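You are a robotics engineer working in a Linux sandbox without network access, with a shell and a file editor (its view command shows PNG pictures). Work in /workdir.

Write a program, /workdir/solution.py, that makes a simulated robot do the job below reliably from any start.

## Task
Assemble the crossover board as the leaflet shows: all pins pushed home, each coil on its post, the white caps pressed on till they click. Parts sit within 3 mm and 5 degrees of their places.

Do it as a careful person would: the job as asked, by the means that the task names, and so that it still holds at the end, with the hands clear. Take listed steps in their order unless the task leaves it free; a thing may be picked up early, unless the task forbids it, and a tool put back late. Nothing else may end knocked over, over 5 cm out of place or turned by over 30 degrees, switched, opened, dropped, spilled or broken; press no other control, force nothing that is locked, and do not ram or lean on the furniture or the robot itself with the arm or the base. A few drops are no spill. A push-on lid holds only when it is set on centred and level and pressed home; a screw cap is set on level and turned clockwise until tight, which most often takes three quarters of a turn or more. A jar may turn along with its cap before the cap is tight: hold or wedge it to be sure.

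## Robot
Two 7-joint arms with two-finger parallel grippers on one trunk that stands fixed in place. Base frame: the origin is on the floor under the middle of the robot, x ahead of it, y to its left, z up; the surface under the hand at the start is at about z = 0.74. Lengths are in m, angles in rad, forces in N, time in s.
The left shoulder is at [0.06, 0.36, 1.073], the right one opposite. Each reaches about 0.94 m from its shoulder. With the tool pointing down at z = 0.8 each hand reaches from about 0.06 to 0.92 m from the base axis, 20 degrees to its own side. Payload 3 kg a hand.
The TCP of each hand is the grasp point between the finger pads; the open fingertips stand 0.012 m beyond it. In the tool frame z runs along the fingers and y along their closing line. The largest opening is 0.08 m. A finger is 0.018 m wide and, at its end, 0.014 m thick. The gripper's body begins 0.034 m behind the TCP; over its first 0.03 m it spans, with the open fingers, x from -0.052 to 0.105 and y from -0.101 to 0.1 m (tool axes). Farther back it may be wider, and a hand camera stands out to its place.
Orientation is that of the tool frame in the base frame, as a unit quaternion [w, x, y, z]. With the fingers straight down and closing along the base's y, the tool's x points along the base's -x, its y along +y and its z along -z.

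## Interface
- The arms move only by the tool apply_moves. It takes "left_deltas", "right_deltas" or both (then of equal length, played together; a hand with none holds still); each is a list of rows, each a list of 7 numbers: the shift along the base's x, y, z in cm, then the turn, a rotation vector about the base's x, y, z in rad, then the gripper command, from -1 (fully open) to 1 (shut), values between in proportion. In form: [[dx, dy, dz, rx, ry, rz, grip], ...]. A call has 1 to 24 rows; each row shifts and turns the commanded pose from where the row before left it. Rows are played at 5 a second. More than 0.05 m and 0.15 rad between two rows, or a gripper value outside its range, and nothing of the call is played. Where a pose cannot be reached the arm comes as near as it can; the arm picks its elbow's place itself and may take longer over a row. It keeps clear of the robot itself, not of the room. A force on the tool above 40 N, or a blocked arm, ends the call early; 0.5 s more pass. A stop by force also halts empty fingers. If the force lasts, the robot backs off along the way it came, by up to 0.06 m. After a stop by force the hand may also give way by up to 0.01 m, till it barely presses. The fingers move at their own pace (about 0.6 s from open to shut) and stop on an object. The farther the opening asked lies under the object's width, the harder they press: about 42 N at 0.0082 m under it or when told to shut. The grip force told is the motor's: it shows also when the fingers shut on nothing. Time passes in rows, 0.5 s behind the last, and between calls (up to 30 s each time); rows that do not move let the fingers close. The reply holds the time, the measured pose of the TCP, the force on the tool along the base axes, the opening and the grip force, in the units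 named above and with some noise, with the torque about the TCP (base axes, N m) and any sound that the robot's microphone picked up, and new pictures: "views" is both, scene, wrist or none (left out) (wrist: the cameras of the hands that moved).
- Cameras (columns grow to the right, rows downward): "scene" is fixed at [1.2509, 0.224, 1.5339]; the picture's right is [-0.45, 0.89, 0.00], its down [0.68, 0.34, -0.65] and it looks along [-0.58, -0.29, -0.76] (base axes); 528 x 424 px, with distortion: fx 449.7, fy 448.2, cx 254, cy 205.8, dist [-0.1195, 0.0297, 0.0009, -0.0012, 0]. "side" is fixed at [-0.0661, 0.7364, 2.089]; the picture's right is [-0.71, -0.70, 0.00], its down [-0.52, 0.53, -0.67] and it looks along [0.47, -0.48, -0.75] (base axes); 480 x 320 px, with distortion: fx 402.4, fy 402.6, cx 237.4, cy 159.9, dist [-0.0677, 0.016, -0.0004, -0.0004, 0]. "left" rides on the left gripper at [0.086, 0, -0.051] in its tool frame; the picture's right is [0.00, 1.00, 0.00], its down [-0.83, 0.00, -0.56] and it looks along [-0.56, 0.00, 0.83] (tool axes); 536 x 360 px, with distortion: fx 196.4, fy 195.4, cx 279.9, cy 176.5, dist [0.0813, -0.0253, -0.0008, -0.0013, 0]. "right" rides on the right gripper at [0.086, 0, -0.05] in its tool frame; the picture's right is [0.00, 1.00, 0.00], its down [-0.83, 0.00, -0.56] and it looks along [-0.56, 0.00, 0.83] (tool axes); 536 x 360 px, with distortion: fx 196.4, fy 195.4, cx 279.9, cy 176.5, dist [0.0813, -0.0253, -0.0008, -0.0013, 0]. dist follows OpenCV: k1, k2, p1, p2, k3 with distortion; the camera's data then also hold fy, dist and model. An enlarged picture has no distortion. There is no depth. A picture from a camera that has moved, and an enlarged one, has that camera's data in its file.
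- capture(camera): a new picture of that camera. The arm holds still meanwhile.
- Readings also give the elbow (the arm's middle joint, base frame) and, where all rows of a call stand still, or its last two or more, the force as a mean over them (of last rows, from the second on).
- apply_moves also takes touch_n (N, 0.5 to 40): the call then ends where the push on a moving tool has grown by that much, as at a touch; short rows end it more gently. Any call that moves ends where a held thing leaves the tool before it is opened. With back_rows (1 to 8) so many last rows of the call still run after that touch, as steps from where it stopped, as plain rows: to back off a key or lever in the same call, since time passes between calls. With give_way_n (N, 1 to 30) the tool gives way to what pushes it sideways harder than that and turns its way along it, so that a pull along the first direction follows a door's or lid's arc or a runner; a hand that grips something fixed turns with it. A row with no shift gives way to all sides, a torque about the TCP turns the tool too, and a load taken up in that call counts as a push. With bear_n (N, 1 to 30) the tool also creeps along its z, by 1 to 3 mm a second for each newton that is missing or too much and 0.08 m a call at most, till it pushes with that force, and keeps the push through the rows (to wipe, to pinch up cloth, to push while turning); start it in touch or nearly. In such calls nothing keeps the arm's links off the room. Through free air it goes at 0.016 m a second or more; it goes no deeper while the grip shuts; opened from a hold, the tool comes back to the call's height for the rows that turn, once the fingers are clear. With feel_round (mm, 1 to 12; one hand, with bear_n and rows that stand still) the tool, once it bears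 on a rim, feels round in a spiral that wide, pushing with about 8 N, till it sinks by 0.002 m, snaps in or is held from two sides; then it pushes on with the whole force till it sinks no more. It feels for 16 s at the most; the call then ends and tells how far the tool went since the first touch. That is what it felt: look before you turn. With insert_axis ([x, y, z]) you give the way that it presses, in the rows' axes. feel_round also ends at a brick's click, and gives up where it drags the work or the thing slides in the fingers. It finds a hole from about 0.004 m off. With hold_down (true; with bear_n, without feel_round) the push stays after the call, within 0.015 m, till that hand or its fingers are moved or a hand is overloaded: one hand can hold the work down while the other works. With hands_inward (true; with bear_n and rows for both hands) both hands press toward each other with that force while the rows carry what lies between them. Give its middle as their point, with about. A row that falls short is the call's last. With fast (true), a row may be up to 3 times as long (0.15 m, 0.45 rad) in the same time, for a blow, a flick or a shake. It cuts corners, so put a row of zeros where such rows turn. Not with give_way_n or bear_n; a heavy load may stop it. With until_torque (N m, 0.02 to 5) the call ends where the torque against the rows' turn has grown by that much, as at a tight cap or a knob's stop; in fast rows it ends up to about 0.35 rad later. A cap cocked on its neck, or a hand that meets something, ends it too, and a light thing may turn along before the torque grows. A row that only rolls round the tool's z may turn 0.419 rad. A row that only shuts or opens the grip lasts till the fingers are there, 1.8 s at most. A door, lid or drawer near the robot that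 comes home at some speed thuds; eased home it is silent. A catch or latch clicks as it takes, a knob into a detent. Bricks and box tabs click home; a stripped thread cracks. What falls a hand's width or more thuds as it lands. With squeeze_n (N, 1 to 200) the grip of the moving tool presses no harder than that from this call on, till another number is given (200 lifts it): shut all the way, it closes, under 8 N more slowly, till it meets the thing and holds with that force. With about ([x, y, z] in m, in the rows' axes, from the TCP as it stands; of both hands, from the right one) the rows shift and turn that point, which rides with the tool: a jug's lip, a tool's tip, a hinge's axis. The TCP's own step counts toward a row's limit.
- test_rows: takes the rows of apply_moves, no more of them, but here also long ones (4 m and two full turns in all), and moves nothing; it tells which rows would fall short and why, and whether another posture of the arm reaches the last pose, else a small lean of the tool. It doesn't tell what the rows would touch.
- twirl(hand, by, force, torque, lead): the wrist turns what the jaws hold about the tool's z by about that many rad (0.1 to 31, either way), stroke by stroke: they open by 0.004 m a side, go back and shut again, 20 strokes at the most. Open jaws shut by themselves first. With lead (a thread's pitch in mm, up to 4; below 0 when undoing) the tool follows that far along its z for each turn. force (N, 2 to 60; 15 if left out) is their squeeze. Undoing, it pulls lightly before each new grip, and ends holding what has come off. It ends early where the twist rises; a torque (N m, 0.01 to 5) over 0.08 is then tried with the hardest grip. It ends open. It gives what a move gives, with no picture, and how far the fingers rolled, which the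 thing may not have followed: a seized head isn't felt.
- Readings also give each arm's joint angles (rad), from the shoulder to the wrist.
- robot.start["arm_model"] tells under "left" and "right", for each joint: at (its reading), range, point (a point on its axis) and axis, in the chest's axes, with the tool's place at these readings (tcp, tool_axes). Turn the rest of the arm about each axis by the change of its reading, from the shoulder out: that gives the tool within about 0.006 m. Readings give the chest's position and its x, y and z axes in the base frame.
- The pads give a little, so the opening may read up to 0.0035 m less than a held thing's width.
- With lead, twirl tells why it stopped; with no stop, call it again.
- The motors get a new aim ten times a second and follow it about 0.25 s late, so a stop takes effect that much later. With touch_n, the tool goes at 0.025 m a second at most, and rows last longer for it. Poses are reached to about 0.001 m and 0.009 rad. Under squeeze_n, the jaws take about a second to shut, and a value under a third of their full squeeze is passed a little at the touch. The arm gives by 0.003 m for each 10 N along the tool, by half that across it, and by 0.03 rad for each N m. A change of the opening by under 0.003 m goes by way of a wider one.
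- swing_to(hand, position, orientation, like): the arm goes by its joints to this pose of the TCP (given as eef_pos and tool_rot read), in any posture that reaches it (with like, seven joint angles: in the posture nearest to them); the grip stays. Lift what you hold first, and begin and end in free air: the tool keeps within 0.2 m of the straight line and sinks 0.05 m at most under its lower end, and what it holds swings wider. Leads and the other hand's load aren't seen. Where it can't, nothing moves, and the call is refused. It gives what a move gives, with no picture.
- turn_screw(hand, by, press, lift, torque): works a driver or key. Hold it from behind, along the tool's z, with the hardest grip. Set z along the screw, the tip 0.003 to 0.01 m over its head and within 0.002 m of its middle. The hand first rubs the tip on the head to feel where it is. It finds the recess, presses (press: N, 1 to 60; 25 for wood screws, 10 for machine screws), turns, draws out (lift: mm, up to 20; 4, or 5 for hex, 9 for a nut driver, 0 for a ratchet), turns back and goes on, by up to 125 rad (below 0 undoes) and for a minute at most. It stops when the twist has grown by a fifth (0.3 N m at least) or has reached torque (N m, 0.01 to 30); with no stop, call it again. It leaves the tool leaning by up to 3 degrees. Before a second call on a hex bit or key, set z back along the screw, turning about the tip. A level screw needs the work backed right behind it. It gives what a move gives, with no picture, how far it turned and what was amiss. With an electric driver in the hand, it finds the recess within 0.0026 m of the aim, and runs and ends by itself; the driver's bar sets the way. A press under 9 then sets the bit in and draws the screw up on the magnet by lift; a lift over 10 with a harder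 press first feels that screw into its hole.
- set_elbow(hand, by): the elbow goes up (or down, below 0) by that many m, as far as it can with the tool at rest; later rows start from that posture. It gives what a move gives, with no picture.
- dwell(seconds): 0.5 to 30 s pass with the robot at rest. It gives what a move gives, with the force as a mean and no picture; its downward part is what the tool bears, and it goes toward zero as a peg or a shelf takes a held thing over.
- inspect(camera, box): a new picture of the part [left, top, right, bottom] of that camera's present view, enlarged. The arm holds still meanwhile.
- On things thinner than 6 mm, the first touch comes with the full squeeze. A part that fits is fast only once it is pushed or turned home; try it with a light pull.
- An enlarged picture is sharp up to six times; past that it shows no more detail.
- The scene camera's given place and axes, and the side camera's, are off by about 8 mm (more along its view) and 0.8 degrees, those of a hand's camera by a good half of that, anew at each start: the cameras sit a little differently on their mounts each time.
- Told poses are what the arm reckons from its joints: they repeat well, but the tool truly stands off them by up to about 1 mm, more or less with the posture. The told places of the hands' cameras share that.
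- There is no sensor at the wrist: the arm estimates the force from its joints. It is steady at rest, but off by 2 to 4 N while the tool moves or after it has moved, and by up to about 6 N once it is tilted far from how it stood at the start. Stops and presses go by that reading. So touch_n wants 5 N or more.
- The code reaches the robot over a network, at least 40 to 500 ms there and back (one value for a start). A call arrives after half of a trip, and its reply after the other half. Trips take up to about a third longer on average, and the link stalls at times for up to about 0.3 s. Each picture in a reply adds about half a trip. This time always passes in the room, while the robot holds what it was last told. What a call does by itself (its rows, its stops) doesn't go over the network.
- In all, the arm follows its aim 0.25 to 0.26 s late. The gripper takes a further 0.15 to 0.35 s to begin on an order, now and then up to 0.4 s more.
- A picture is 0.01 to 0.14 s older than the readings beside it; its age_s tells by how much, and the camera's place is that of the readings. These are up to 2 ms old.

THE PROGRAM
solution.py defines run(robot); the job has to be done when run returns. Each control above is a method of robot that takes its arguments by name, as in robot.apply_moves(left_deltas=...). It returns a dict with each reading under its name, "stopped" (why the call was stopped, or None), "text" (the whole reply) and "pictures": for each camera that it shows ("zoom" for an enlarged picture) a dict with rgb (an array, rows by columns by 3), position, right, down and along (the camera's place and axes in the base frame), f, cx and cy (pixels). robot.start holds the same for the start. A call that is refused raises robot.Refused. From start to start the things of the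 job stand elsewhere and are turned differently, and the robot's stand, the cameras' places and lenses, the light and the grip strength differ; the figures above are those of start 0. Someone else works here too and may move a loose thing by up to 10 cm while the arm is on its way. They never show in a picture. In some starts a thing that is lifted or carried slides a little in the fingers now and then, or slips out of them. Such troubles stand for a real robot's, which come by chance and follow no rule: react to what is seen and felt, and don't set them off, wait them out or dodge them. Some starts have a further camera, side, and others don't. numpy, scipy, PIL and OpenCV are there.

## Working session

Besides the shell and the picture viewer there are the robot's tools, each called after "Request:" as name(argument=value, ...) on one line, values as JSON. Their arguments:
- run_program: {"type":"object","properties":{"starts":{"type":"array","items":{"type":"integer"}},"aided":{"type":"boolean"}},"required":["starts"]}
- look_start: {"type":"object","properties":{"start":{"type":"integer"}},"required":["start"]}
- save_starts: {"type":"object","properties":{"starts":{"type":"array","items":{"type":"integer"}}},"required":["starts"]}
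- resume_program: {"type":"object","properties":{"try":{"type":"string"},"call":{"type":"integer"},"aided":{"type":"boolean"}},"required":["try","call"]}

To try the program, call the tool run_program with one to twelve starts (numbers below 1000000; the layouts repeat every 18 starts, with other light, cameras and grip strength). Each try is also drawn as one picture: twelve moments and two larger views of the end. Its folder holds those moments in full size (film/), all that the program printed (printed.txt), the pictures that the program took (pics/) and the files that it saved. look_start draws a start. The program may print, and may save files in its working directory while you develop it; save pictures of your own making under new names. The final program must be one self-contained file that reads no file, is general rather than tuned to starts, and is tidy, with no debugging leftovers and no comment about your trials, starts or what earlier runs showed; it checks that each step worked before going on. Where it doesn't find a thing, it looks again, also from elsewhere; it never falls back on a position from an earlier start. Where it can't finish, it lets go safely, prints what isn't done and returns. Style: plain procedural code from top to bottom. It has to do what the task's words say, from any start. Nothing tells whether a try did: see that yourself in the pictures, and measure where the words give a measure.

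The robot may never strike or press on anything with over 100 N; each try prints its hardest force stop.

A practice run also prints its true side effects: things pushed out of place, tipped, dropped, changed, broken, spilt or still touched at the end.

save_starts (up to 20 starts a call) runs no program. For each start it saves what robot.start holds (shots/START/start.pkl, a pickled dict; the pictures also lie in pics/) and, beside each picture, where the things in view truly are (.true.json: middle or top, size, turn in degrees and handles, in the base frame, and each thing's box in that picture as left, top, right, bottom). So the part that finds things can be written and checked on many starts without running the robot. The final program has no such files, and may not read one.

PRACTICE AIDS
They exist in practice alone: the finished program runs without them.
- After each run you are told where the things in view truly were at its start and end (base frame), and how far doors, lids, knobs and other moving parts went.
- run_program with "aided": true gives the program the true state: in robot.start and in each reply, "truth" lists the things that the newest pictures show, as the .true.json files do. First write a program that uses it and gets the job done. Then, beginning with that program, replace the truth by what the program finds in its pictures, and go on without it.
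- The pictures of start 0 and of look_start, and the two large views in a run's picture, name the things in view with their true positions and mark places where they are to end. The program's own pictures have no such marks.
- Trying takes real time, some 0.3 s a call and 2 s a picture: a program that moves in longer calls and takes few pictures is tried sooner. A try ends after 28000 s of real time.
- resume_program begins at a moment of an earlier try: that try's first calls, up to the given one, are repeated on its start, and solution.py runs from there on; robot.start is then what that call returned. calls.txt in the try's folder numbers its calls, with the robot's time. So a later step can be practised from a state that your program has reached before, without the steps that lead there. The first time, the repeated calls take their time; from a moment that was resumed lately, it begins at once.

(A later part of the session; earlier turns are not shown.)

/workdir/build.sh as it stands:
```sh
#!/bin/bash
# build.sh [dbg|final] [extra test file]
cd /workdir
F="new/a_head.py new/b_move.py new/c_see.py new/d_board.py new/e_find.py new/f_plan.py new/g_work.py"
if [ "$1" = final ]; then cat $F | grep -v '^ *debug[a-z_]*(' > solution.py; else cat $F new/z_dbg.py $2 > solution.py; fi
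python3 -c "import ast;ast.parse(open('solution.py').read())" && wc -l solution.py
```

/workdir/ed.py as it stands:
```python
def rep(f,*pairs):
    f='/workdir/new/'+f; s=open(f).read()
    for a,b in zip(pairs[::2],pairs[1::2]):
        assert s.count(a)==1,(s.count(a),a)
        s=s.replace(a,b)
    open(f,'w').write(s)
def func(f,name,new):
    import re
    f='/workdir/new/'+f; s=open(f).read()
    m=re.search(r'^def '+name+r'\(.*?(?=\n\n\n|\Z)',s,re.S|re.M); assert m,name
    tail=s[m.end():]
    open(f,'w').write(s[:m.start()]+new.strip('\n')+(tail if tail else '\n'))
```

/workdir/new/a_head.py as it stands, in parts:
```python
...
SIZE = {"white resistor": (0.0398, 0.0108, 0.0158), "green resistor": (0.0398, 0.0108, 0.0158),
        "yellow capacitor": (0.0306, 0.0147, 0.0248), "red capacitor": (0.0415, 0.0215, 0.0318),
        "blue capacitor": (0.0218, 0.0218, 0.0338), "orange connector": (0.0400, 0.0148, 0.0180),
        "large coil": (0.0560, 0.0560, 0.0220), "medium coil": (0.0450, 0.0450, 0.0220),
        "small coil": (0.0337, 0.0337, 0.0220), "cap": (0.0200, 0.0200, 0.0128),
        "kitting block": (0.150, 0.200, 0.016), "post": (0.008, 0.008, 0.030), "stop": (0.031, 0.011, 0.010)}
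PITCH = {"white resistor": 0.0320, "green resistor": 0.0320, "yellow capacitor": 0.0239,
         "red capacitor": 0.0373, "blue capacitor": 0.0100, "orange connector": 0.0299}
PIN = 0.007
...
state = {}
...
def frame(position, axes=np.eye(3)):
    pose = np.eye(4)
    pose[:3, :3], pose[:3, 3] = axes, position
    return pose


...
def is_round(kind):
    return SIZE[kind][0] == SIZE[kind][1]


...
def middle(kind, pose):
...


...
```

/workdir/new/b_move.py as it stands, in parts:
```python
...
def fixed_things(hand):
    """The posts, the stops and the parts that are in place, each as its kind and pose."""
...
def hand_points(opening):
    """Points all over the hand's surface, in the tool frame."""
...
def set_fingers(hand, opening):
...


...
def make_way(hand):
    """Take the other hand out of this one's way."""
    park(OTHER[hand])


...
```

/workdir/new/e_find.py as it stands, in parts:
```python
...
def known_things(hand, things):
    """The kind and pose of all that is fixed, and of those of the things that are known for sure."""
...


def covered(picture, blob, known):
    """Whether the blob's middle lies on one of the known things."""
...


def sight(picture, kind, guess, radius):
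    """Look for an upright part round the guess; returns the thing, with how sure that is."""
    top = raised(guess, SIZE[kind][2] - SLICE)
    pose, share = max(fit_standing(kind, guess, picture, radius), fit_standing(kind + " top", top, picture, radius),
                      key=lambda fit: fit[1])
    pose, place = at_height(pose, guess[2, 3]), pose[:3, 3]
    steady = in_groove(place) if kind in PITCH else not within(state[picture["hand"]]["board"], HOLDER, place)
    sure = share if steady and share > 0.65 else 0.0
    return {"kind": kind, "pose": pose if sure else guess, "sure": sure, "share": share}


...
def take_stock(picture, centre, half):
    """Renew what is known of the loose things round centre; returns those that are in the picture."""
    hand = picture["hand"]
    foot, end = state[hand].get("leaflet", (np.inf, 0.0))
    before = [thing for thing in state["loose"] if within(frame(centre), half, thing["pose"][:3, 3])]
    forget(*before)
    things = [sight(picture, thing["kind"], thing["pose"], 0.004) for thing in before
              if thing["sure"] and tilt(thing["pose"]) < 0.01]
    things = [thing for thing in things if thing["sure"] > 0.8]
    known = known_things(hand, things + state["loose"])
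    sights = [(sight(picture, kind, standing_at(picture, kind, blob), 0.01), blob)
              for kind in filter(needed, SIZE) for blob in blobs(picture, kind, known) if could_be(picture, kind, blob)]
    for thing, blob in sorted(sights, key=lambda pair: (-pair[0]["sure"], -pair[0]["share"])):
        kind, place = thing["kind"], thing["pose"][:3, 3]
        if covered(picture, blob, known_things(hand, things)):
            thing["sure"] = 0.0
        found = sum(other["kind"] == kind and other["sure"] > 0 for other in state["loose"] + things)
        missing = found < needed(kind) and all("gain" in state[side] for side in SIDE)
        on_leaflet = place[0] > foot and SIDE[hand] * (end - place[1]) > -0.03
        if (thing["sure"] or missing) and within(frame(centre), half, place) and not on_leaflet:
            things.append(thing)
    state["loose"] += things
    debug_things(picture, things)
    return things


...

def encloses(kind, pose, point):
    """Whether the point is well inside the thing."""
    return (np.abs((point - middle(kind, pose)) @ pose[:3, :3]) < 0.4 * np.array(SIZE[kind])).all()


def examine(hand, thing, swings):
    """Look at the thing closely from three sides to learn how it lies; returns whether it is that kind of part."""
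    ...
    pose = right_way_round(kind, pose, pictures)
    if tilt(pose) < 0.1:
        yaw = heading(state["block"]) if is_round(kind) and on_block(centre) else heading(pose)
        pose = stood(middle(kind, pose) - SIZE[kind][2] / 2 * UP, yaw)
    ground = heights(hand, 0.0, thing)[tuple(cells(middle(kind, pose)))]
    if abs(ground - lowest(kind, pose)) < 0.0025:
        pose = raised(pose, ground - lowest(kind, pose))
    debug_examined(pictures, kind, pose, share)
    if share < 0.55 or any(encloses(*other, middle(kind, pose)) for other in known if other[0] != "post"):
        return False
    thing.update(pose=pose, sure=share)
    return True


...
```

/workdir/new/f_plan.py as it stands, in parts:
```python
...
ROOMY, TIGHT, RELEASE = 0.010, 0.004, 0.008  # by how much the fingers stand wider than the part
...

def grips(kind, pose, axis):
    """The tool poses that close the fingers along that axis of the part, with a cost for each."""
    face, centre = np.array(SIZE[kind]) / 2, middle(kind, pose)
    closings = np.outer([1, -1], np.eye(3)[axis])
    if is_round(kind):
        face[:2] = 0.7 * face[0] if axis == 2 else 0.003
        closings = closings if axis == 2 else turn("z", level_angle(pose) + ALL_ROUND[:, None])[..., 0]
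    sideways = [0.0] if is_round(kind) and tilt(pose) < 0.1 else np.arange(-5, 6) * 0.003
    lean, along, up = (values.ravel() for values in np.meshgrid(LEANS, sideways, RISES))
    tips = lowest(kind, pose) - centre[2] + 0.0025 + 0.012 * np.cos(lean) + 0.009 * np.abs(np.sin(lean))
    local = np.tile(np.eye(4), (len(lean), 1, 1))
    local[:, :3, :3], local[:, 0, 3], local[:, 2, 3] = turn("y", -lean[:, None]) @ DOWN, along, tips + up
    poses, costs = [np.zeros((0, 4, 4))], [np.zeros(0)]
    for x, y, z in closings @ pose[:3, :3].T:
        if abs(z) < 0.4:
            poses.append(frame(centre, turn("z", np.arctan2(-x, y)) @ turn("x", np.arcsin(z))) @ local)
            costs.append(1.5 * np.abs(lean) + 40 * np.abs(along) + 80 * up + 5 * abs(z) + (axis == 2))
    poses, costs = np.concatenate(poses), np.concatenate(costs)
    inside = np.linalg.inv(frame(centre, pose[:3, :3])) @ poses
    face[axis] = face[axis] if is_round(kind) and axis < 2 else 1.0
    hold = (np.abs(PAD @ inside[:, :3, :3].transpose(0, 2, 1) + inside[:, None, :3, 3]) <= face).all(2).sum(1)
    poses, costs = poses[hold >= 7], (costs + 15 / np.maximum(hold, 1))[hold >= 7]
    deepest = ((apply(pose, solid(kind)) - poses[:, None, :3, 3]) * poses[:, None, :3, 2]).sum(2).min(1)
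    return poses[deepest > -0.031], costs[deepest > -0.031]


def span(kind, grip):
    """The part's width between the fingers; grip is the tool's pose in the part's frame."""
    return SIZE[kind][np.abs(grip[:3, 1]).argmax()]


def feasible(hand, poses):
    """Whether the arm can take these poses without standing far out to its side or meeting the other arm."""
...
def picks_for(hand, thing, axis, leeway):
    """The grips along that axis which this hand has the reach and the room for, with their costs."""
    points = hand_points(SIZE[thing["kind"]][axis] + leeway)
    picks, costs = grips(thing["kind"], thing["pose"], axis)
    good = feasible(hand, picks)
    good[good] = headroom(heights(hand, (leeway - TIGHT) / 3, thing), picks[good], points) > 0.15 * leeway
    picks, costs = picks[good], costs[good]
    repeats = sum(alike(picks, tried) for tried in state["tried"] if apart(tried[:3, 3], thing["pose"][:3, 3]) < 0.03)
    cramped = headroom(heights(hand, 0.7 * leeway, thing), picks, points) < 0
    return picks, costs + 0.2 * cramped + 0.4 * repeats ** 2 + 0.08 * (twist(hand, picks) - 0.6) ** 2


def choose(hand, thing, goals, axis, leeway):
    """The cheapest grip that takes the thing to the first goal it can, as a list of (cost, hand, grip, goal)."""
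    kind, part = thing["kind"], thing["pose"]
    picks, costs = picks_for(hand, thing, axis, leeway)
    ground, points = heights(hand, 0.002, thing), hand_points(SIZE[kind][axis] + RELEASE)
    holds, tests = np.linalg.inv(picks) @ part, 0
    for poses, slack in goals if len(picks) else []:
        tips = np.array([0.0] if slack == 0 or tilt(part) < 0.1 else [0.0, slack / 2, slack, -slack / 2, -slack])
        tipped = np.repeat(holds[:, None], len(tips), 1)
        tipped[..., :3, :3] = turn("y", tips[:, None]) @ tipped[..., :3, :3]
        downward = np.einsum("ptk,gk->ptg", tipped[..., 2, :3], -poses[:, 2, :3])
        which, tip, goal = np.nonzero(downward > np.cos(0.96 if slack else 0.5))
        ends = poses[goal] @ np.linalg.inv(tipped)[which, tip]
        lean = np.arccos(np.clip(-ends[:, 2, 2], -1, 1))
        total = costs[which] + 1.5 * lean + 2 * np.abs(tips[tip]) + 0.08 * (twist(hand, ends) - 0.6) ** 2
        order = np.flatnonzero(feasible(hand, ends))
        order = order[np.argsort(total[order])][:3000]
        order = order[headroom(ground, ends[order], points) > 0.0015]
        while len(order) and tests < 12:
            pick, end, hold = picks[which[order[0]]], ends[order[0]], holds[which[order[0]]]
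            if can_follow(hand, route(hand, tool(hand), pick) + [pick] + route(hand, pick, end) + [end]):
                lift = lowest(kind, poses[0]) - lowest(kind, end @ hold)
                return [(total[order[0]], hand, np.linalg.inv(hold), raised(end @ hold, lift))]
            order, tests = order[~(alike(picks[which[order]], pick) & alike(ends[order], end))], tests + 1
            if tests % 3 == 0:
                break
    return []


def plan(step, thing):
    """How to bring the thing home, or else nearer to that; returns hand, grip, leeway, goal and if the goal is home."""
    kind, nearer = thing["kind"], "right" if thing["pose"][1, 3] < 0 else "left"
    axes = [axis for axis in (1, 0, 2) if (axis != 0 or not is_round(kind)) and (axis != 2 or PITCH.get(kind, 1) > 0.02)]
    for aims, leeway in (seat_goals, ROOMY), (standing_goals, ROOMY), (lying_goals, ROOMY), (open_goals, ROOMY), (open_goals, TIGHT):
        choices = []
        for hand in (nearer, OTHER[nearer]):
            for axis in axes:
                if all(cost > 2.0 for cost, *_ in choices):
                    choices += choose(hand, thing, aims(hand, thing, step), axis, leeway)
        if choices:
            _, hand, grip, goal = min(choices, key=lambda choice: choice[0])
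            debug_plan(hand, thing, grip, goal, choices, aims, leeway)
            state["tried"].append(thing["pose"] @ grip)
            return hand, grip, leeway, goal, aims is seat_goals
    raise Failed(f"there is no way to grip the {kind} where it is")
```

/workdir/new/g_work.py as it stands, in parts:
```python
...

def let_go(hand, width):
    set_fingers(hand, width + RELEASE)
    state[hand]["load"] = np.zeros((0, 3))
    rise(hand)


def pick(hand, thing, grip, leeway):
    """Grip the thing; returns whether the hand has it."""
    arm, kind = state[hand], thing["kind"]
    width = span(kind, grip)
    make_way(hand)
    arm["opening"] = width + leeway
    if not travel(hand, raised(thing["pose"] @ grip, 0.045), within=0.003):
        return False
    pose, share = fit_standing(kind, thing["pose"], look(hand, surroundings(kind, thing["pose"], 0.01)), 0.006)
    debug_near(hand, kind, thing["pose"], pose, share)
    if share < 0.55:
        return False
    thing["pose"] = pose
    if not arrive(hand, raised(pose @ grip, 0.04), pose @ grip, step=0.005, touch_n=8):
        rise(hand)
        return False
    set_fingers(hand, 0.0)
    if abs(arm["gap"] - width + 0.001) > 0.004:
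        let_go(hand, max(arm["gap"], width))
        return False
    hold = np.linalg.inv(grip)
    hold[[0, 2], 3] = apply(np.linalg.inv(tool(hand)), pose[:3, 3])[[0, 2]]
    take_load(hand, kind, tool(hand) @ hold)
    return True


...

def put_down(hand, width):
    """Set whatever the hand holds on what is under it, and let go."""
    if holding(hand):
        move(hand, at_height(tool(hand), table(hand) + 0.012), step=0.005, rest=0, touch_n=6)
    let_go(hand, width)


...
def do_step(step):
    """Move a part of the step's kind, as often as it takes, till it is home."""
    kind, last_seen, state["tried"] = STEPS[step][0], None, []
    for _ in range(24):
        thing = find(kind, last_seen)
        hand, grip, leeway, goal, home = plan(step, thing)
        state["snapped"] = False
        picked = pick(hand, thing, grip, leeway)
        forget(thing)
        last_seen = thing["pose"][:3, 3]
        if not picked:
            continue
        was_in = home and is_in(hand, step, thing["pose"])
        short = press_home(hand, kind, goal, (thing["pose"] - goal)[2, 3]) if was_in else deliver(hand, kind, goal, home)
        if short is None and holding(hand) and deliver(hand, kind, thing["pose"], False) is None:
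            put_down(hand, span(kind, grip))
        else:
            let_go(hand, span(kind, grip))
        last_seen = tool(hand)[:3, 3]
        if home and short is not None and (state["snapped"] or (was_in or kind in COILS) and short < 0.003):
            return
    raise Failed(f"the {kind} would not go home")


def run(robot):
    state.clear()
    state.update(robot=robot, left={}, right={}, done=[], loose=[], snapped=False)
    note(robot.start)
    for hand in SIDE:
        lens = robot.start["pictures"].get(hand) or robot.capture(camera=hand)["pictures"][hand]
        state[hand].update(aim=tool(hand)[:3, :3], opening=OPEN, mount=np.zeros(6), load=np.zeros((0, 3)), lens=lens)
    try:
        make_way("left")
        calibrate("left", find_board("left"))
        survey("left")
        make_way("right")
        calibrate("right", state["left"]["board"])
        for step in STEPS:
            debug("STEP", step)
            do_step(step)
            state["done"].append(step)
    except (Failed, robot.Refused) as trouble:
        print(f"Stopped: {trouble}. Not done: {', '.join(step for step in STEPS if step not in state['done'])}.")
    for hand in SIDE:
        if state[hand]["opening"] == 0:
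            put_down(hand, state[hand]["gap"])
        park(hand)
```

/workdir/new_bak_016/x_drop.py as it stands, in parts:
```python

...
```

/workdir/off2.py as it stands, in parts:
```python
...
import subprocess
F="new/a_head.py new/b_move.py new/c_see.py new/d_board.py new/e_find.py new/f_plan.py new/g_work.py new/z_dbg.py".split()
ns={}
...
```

View /workdir/pics/m.png

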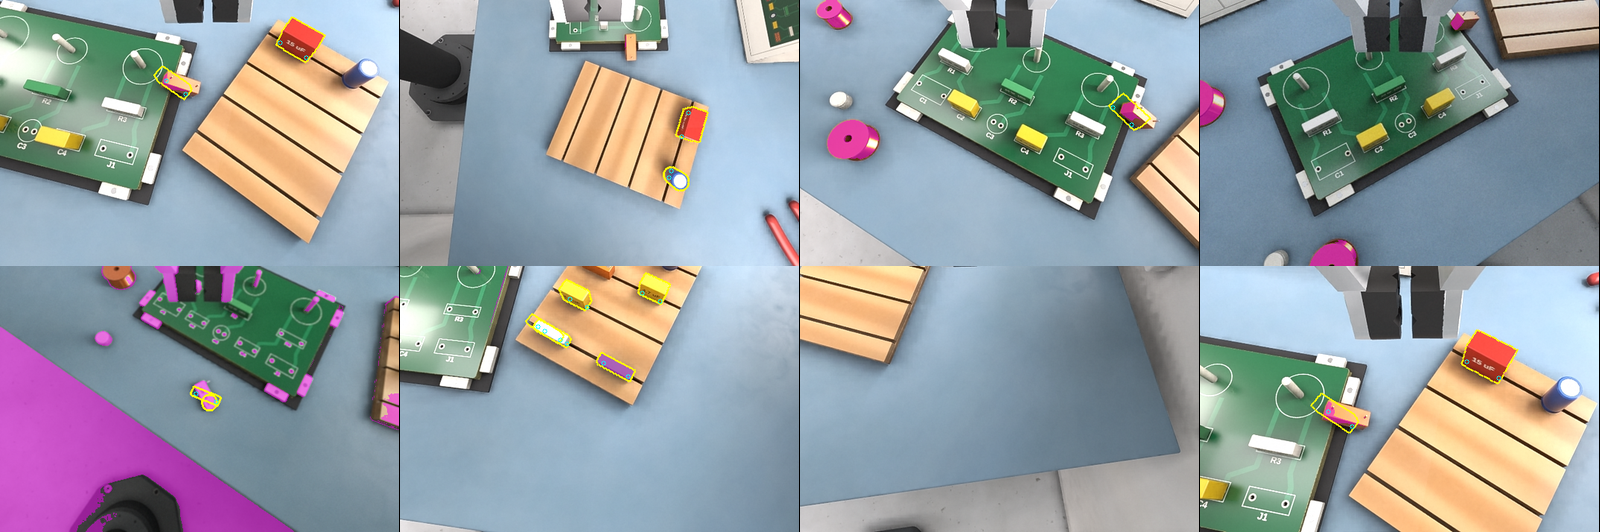

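```bash
cd /workdir && python3 - <<'E'
from ed import *
rep('e_find.py',
'''    sure = share if steady and share > 0.65 else 0.0''','''    sure = share if steady and share > (0.65 if kind in PITCH else 0.85) else 0.0''',
'''def encloses(kind, pose, point):
    """Whether the point is well inside the thing."""
    return (np.abs((point - middle(kind, pose)) @ pose[:3, :3]) < 0.4 * np.array(SIZE[kind])).all()


''','',
'''def sight(picture, kind, guess, radius):''','''def enclosed(point, known):
    """Whether the point is well inside one of the known things, a post aside."""
    return any((np.abs((point - middle(kind, pose)) @ pose[:3, :3]) < 0.4 * np.array(SIZE[kind])).all()
               for kind, pose in known if kind != "post")


def sight(picture, kind, guess, radius):''',
'''any(encloses(*other, middle(kind, pose)) for other in known if other[0] != "post"):''','''enclosed(middle(kind, pose), fixed_things(hand)):''',
'''        kind, place = thing["kind"], thing["pose"][:3, 3]
        if covered(picture, blob, known_things(hand, things)):''','''        kind, place, known = thing["kind"], thing["pose"][:3, 3], known_things(hand, things)
        if covered(picture, blob, known) or enclosed(middle(kind, thing["pose"]), known):''')
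E
python3 t18.py 017s221:51:52 017s230:31: 2>&1 | cut -c1-300; (python3 t16.py examine '017s22[0-5]' > /tmp/ex1.txt 2>&1 &) ; python3 t16.py examine '017s22[6-9]' '017s23*' > /tmp/ex2.txt 2>&1; sleep 20; cat t15.py | head -30; cat /tmp/ex1.txt /tmp/ex2.txt | awk '{print}' | sed 's/  */ /g' | grep -v "q1.00\|q0.9" | cut -c1-220
```

```text
017s221:51:52 white resistor 0.2
[0] seen p51 white  0.598 -0.032 q0.29?
[0] ends white resistor [0.017 0.201] [1.57 1.57]
[0] examined p52 white resistor [ 0.599  -0.0315  0.746 ] z [-0.86  0.5  -0.  ] x [0.5  0.86 0.  ] q0.99 err=[-0.  -0.2  1. ] true yaw 60.0 tilt 90
True 0.9
017s230:31: green resistor 0.3
[0] seen p31 white  0.717 -0.211 q1.00; yellow 0.764 -0.230 q1.00; yellow 0.783 -0.318 q0.94; green  0.688 -0.285 q0.98
from off2 import *
import sys
def replay(L,i,kind):
    P=L[i:i+3]; restore(P[0]); h=P[0]['hand']
    th=[t for t in state['loose'] if t['kind']==kind]
    c=cast(P[0],np.array([268,178]),0.765)
    th=min(th,key=lambda t:apart(t['pose'][:3,3],c))
    it=iter(P); ns['look_from']=lambda *a,**k: next(it)
    ok=examine(h,th,(0,0,0)); return P,th,ok
if __name__=='__main__':
    L=lg.load('runs/012_start0'); ims=[]
    for i in (144,42):
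        P,th,ok=replay(L,i,'blue capacitor')
        ims+=[draw(p,'blue capacitor',th['pose']) for p in P]
    flush(); lg.sheet(ims,None,3,536)
017_start220 ends [0.102 0.287] [1.57 1.57] examined p82 [ 0.6715 -0.2557 0.7669] z [-0.8 0.59 -0. ] x [ 0.26 0.35 -0.9 ] q0.89 err=[ 0.3 -0.7 -0.1] true yaw -127.0 tilt 90 0.7
017_start220 ends [0.28 0.091] [0. 3.14] examined p88 [ 0.7327 -0.2652 0.773 ] z [0. 0. 1.] x [-0.26 0.97 0. ] q0.76 err=[-0.3 -0.2 0.5] true yaw 105.0 tilt 0 0.8
017_start221 ends [0.14 0.217] [0. 3.14] examined p26 [ 0.5999 -0.0316 0.7485] z [ 0. -0. -1.] x [0.3 0.95 0. ] q0.89 err=[-0.1 0.4 1. ] true yaw 73.0 tilt 180 0.8
017_start221 ends [0.041 0.416] [1.57 1.57] examined p69 [ 0.7991 -0.3253 0.7639] z [-0.95 0.31 -0. ] x [0.31 0.95 0. ] q0.85 err=[-0.5 -0.4 0.9] true yaw -108.0 tilt 90 0.9
017_start221 ends [0.28 0.036] [0. 3.14] examined p75 [ 0.718 -0.2664 0.769 ] z [0. 0. 1.] x [-0.17 0.99 0. ] q0.89 err=[-0. 0.6 0.5] true yaw 100.0 tilt 0 1.0
017_start221 0.1
017_start221 ends [0.149 0.007] [1.57 1.57] examined p86 [ 0.7524 -0.1721 0.748 ] z [0.42 0.91 0. ] x [-0.91 0.42 0. ] q0.84 err=[-0.1 0.7 1. ] true yaw 156.0 tilt 90 0.8
017_start222 ends [0.14 0.017] [0. 3.14] examined p78 [ 0.7364 -0.0411 0.76 ] z [0. 0. 1.] x [0.94 0.35 0. ] q0.87 err=[ 0.4 -0.1 1. ] true yaw -82.0 tilt 0 0.8
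017_start223 ends [0.28 0.164] [0. 3.14] examined p55 [ 0.8022 -0.2375 0.7655] z [0. 0. 1.] x [-0.39 0.92 0. ] q0.81 err=[0.2 0.5 1. ] true yaw -67.0 tilt 0 3.6
017_start223 examined p69 [ 0.7719 -0.0401 0.7645] z [0. 0. 1.] x [0.26 0.96 0. ] q0.80 err=[-0.1 -1.1 0.5] true yaw -80.0 tilt 0 0.7
017_start224 ends [0.009 0.365] [1.57 1.57] examined p17 [ 0.6027 -0.2922 0.7622] z [-1. 0.1 -0. ] x [0.1 1. 0. ] q0.89 err=[0.2 0.4 1.2] true yaw -95.0 tilt 90 1.0
017_start224 ends [0.013 0.002] [1.57 1.57] examined p53 [ 0.6283 -0.2414 0.7699] z [ 0.98 -0.18 0. ] x [0.18 0.98 0. ] q0.47 err=[-2.1 0.2 2.9] true yaw -100.0 tilt 26 0.8
017_start224 ends [0.14 0.012] [0.49 2.65] examined p57 [ 0.6274 -0.2413 0.7715] z [ 0.46 -0.08 0.88] x [-0.18 -0.98 0.01] q0.79 err=[-1.2 -0.1 1.4] true yaw -100.0 tilt 26 3.0
017_start224 ends [0.505 0.017] [1.57 1.57] examined p67 [0.7191 0.0822 0.762 ] z [ 1. -0.02 0. ] x [0.02 1. 0. ] q0.81 err=[-0.4 -0.8 4. ] true yaw 90.0 tilt 90 0.9
017_start224 ends [0.489 0.055] [1.57 1.57] examined p72 [0.7202 0.082 0.7581] z [ 1. -0.01 0. ] x [0.01 1. 0. ] q0.88 err=[ 0.7 -1. 0.1] true yaw 90.0 tilt 90 0.9
017_start224 ends [0.103 0.361] [1.57 1.57] examined p101 [ 0.7372 -0.3305 0.7677] z [-0.99 -0.15 -0. ] x [-0.14 0.97 -0.21] q0.85 err=[-0.3 0. 0.7] true yaw -81.0 tilt 90 0.7
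017_start224 ends [0.28 0.085] [0. 3.14] examined p107 [ 0.639 -0.239 0.7737] z [0. 0. 1.] x [0.22 0.98 0. ] q0.80 err=[-1. 0. 1.2] true yaw -103.0 tilt 0 0.6
017_start224 ends [0.14 0.208] [0. 3.14] examined p140 [ 0.7133 -0.0018 0.7591] z [ 0. -0. -1.] x [0.67 0.74 0. ] q0.70 err=[ 0.3 -0.8 0.1] true yaw -83.0 tilt 0 0.7
017_start225 0.1
017_start226 ends [0.14 0.152] [0. 3.14] examined p80 [ 0.6922 -0.0021 0.7777] z [-0. 0. -1.] x [0.62 0.78 0. ] q0.88 err=[ 1.2 -0.1 9.2] true yaw -90.0 tilt 1 0.8
017_start226 ends [0.28 0.086] [0. 3.14] examined p92 [ 0.6138 -0.2314 0.774 ] z [0. 0. 1.] x [-0.12 0.99 0. ] q0.83 err=[0.8 0.6 1.5] true yaw -84.0 tilt 0 0.7
017_start227 ends [0.521 0.04 ] [1.57 1.57] examined p20 [ 0.7657 -0.0885 0.7582] z [1. 0.03 0. ] x [-0.03 1. 0. ] q0.83 err=[0.2 0.4 0.2] true yaw -87.0 tilt 90 0.9
017_start227 ends [0.164 0.029] [1.57 1.57] examined p26 [ 0.6007 -0.0302 0.7447] z [-0.7 0.71 0. ] x [-0.71 -0.7 0. ] q0.86 err=[ 0.2 0.3 -0.3] true yaw 46.0 tilt 90 0.9
017_start227 ends [0.14 0.022] [0.12 3.02] examined p32 [ 0.6955 -0.2643 0.764 ] z [-0.12 -0. 0.99] x [-0.17 0.99 -0.02] q0.89 err=[ 0.9 -0.3 0.5] true yaw -79.0 tilt 0 0.8
017_start227 ends [0.14 0.109] [0. 3.14] examined p81 [ 0.7967 -0.1021 0.75 ] z [0. 0. 1.] x [-1. 0.08 0. ] q0.20 err=[ 21.7 1.9 -35. ] true yaw -17.0 tilt 87 0.7
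017_start227 0.1
017_start227 0.1
017_start227 0.1
017_start227 0.1
017_start227 0.1
017_start227 ends [0.14 0.265] [1.16 1.98] examined p99 [0.6902 0.0001 0.7802] z [ 0.3 -0.87 -0.4 ] x [ 0.69 0.49 -0.54] q0.48 err=[-84.8 104.1 -4.8] true yaw -17.0 tilt 87 0.8
017_start227 0.1
017_start227 0.1
017_start227 0.1
017_start227 0.1
017_start227 0.1
017_start227 0.1
017_start227 0.1
017_start227 0.1
017_start227 0.1
017_start227 ends [0.14 0.048] [1.21 1.93] examined p132 [ 0.7918 -0.1162 0.7643] z [0.07 0.93 0.35] x [-0.89 0.22 -0.4 ] q0.37 err=[ 16.8 -12.2 -20.7] true yaw -17.0 tilt 87 2.7
017_start227 0.1
017_start227 ends [0.14 0.033] [0. 3.14] examined p139 [ 0.6902 -0.0045 0.7791] z [0. 0. 1.] x [0.01 1. 0. ] q0.41 err=[-84.8 99.5 -5.9] true yaw -17.0 tilt 87 0.8
017_start227 0.1
017_start227 0.1
017_start227 ends [0.14 0.006] [0.91 2.23] examined p149 [ 0.7898 -0.108 0.7503] z [0.07 0.79 0.61] x [ 1. -0.04 -0.07] q0.40 err=[ 14.8 -4. -34.7] true yaw -17.0 tilt 87 2.9
017_start227 ends [0.14 0.024] [0. 3.14] examined p152 [ 0.7595 -0.0776 0.7386] z [0. 0. 1.] x [0.25 0.97 0. ] q0.23 err=[-15.5 26.4 -46.4] true yaw -17.0 tilt 87 0.7
017_start227 ends [0.532 0.337] [1.57 1.57] examined p155 [0.6937 0.0019 0.7776] z [ 1. -0.01 0. ] x [0.01 1. 0. ] q0.38 err=[-81.3 105.9 -7.4] true yaw -17.0 tilt 87 0.9
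017_start227 ends [0.059 0.14 ] [1.57 1.57] examined p158 [ 0.6903 -0.0021 0.78 ] z [-0.67 -0.74 -0. ] x [-0.74 0.67 0. ] q0.49 err=[-84.7 101.9 -5. ] true yaw -17.0 tilt 87 0.8
017_start227 0.1
017_start227 ends [0.14 0.305] [1.28 1.87] examined p164 [0.8011 0.0661 0.7497] z [ 0.39 -0.87 -0.29] x [ 0.03 -0.3 0.95] q0.41 err=[ 124.1 -121.9 3.7] true yaw -98.0 tilt 0 2.8
017_start227 0.1
017_start227 0.2
017_start227 ends [0.234 0.14 ] [1.57 1.57] examined p180 [ 0.7933 -0.1078 0.7539] z [0.98 0.18 0. ] x [-0.18 0.98 0. ] q0.23 err=[ 18.3 -3.8 -31.1] true yaw -17.0 tilt 87 0.8
017_start227 ends [0.14 0.032] [0. 3.14] examined p183 [ 0.7967 -0.1014 0.7497] z [0. 0. 1.] x [-0.98 0.2 0. ] q0.24 err=[ 21.7 2.6 -35.3] true yaw -17.0 tilt 87 0.7
017_start227 0.1
017_start228 ends [0.28 0.09] [0. 3.14] examined p60 [ 0.6539 -0.2287 0.7728] z [0. 0. 1.] x [0. 1. 0.] q0.79 err=[-0.1 0.3 0.3] true yaw -93.0 tilt 0 0.8
017_start228 examined p71 [0.7681 0.0022 0.7638] z [0. 0. 1.] x [1. 0.1 0. ] q0.86 err=[ 1.1 0.2 -0.2] true yaw 148.0 tilt 0 0.7
017_start229 ends [0.28 0.1 ] [0. 3.14] examined p58 [ 0.6992 -0.2709 0.773 ] z [0. 0. 1.] x [0.01 1. 0. ] q0.80 err=[0.2 1.1 0.5] true yaw -89.0 tilt 0 0.7
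017_start230 ends [0.054 0.44 ] [1.57 1.57] examined p20 [ 0.7268 -0.2278 0.7614] z [-0.95 0.32 -0. ] x [0.32 0.95 0. ] q0.79 err=[0.1 1.1 0.4] true yaw -109.0 tilt 90 0.8
017_start230 0.1
017_start230 0.1
017_start230 0.1
017_start230 0.1
017_start230 0.1
017_start230 0.1
017_start230 0.1
017_start230 0.1
017_start230 0.1
017_start231 ends [0.28 0.069] [0. 3.14] examined p26 [ 0.7051 -0.2621 0.7682] z [0. 0. 1.] x [0.13 0.99 0. ] q0.85 err=[ 0.1 0.9 -0.3] true yaw -98.0 tilt 0 0.8
017_start231 0.1
017_start231 ends [0.14 0.016] [0. 3.14] examined p66 [0.8497 0.1719 0.7373] z [0. 0. 1.] x [-0.98 0.2 0. ] q0.12 err=[ 97.7 449.9 -27.2] true yaw -98.0 tilt 0 0.9
017_start231 ends [0.052 0.236] [1.57 1.57] examined p80 [ 0.7104 -0.1636 0.7507] z [-1. 0.05 -0. ] x [0.05 1. 0. ] q0.86 err=[-0.1 0.2 -0.3] true yaw -93.0 tilt 90 0.7
017_start231 ends [0.28 0.106] [0. 3.14] examined p92 [ 0.6535 -0.2615 0.7727] z [0. 0. 1.] x [0.13 0.99 0. ] q0.78 err=[0.5 0.5 0.2] true yaw 83.0 tilt 0 0.7
017_start231 0.1
017_start231 ends [0.189 0.14 ] [1.57 1.57] examined p118 [ 0.6896 -0.0014 0.7802] z [ 0.92 -0.39 0. ] x [0.39 0.92 0. ] q0.51 err=[-72.4 20.6 21.2] true yaw -135.0 tilt 180 0.8
017_start231 ends [0.025 0.14 ] [1.57 1.57] examined p121 [ 0.7396 -0.1442 0.7284] z [-0.1 1. -0. ] x [1. 0.1 0. ] q0.22 err=[ -22.4 -122.2 -30.6] true yaw -135.0 tilt 180 0.7
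017_start231 ends [0.14 0.067] [0. 3.14] examined p124 [ 0.6692 -0.1113 0.7546] z [0. 0. 1.] x [-0.93 0.36 0. ] q0.18 err=[-92.8 -89.3 -4.4] true yaw -135.0 tilt 180 0.8
017_start231 0.1
017_start231 0.2
017_start231 0.1
017_start231 0.1
017_start231 ends [0.14 0.42] [0. 3.14] examined p141 [ 0.7615 -0.0229 0.7593] z [ 0. -0. -1.] x [0.18 0.98 0. ] q0.73 err=[-0.5 -0.9 0.3] true yaw -135.0 tilt 180 0.8
```

```bash
cd /workdir && (timeout 500 python3 t20.py 1000 110 > /tmp/mc1.txt 2>&1 &) ; timeout 500 python3 t20.py 2000 110 > /tmp/mc2.txt 2>&1; sleep 15; cat /tmp/mc1.txt /tmp/mc2.txt | wc -l; grep -h BAD /tmp/mc1.txt /tmp/mc2.txt | cut -c1-200; grep -h "cap on" /tmp/mc1.txt /tmp/mc2.txt | grep -- '-1\. *\]' | cut -c1-200 | head
```

```text
205
1014 10 C3 [ 0.725 -0.16   0.751] [-0.97  0.23 -0.  ] FAIL 2 BAD
2082 0 C3 [ 0.859 -0.314  0.767] [ 1.    0.08 -0.  ] FAIL 2 BAD
2106 4 C3 [ 0.808 -0.195  0.751] [-0.66  0.75  0.  ] FAIL 2 BAD
2108 17 C3 [ 0.717 -0.046  0.764] [0.52 0.85 0.  ] FAIL 2 BAD
1039 9 cap on the small coil [0.687 0.09  0.792] [-0. -0. -1.] lyin-xl stan-xr seat-yr 7 
1041 15 cap on the small coil [0.724 0.151 0.746] [ 0. -0. -1.] open-xl lyin-xr stan-xr seat-yr 9 
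1074 9 cap on the large coil [0.785 0.22  0.746] [ 0. -0. -1.] lyin-yl stan-yr seat-yl 5 
2025 8 cap on the large coil [0.673 0.133 0.761] [-0.  0. -1.] lyin-yl stan-yr seat-yl 5 
2057 11 cap on the large coil [0.737 0.238 0.746] [ 0. -0. -1.] lyin-xl stan-xr seat-yl 5 
2060 2 cap on the large coil [0.769 0.124 0.76 ] [-0. -0. -1.] open-yl lyin-yr stan-yl seat-yl 9 
2093 4 cap on the large coil [0.754 0.223 0.746] [ 0. -0. -1.] lyin-xl stan-xr seat-yl 6 
2103 8 cap on the large coil [0.758 0.111 0.76 ] [ 0. -0. -1.] openTIGHT-yl lyin-xl stan-xl seat-yl 10 
```

```bash
cd /workdir && python3 - <<'E'
from ed import *
rep('f_plan.py',
'''def grips(kind, pose, axis):
    """The tool poses that close the fingers along that axis of the part, with a cost for each."""
    face, centre = np.array(SIZE[kind]) / 2, middle(kind, pose)
''','''def span(kind, axis):
    """The part's width between fingers that close along that axis of it, on its pins if they don't fit between them."""
    return SIZE[kind][axis] + PIN * (axis == 2 and PITCH.get(kind, 1.0) < 0.02)


def grips(kind, pose, axis):
    """The tool poses that close the fingers along that axis of the part, with a cost for each."""
    face = np.array(SIZE[kind]) / 2
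    centre = middle(kind, pose) - (span(kind, axis) / 2 - face[axis]) * pose[:3, 2]
''',
'''def span(kind, grip):
    """The part's width between the fingers; grip is the tool's pose in the part's frame."""
    return SIZE[kind][np.abs(grip[:3, 1]).argmax()]


''','',
'''hand_points(SIZE[thing["kind"]][axis] + leeway)''','''hand_points(span(thing["kind"], axis) + leeway)''',
'''hand_points(SIZE[kind][axis] + RELEASE)''','''hand_points(span(kind, axis) + RELEASE)''',
'''    axes = [axis for axis in (1, 0, 2) if (axis != 0 or not is_round(kind)) and (axis != 2 or PITCH.get(kind, 1) > 0.02)]
''','',
'''            for axis in axes:
''','''            for axis in (1, 2) if is_round(kind) else (1, 0, 2):
''',
'''5 * abs(z) + (axis == 2))''','''5 * abs(z) + 1.0 * (axis == 2))''')
rep('g_work.py',
'''def let_go(hand, width):
    set_fingers(hand, width + RELEASE)
''','''def let_go(hand):
    set_fingers(hand, max(state[hand]["gap"], state[hand]["width"]) + RELEASE)
''',
'''    width = span(kind, grip)
    make_way(hand)
    arm["opening"] = width + leeway
''','''    make_way(hand)
    arm["width"] = span(kind, np.abs(grip[:3, 1]).argmax())
    arm["opening"] = arm["width"] + leeway
''',
'''    if abs(arm["gap"] - width + 0.001) > 0.004:
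        let_go(hand, max(arm["gap"], width))
''','''    if abs(arm["gap"] - arm["width"] + 0.001) > 0.004:
        let_go(hand)
''',
'''def put_down(hand, width):''','''def put_down(hand):''',
'''    let_go(hand, width)
''','''    let_go(hand)
''',
'''            put_down(hand, span(kind, grip))
        else:
            let_go(hand, span(kind, grip))''','''            put_down(hand)
        else:
            let_go(hand)''',
'''put_down(hand, state[hand]["gap"])''','''put_down(hand)''')
rep('f_plan.py','''5 * abs(z) + 1.0 * (axis == 2))''','''5 * abs(z) + (axis == 2))''')
E
grep -n "span(" new/*.py t19.py | cut -c1-160; for s in 1014 2082 2106 2108; do python3 t20.py $s 1; done
```

```text
new/f_plan.py:17:def span(kind, axis):
new/f_plan.py:25:    centre = middle(kind, pose) - (span(kind, axis) / 2 - face[axis]) * pose[:3, 2]
new/f_plan.py:122:    points = hand_points(span(thing["kind"], axis) + leeway)
new/f_plan.py:136:    ground, points = heights(hand, 0.002, thing), hand_points(span(kind, axis) + RELEASE)
new/g_work.py:40:    arm["width"] = span(kind, np.abs(grip[:3, 1]).argmax())
1014 10 C3 [ 0.725 -0.16   0.751] [-0.97  0.23 -0.  ] lyin-zr stan-yr seat-yr 3 
2082 0 C3 [ 0.859 -0.314  0.767] [ 1.    0.08 -0.  ] lyin-zr stan-yr seat-xr 3 
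2106 4 C3 [ 0.808 -0.195  0.751] [-0.66  0.75  0.  ] lyin-zr stan-xr seat-xr 3 
2108 17 C3 [ 0.717 -0.046  0.764] [0.52 0.85 0.  ] lyin-zl stan-xr seat-xr 4 
```

```bash
cd /workdir && sed -i 's/^_NDROPS, _WEIGHTS = .*/_NDROPS, _WEIGHTS = 5, np.array([1, 1, 1, 1, 1, 1.3, 2.5, 1.3, 0.7, 0.7, 0.7, 2, 2, 2])/' new/x_drop.py && ./build.sh dbg new/x_drop.py && python3 -m pyflakes solution.py 2>&1 | head
```

```text
1458 solution.py
python3.13: No module named pyflakes
```

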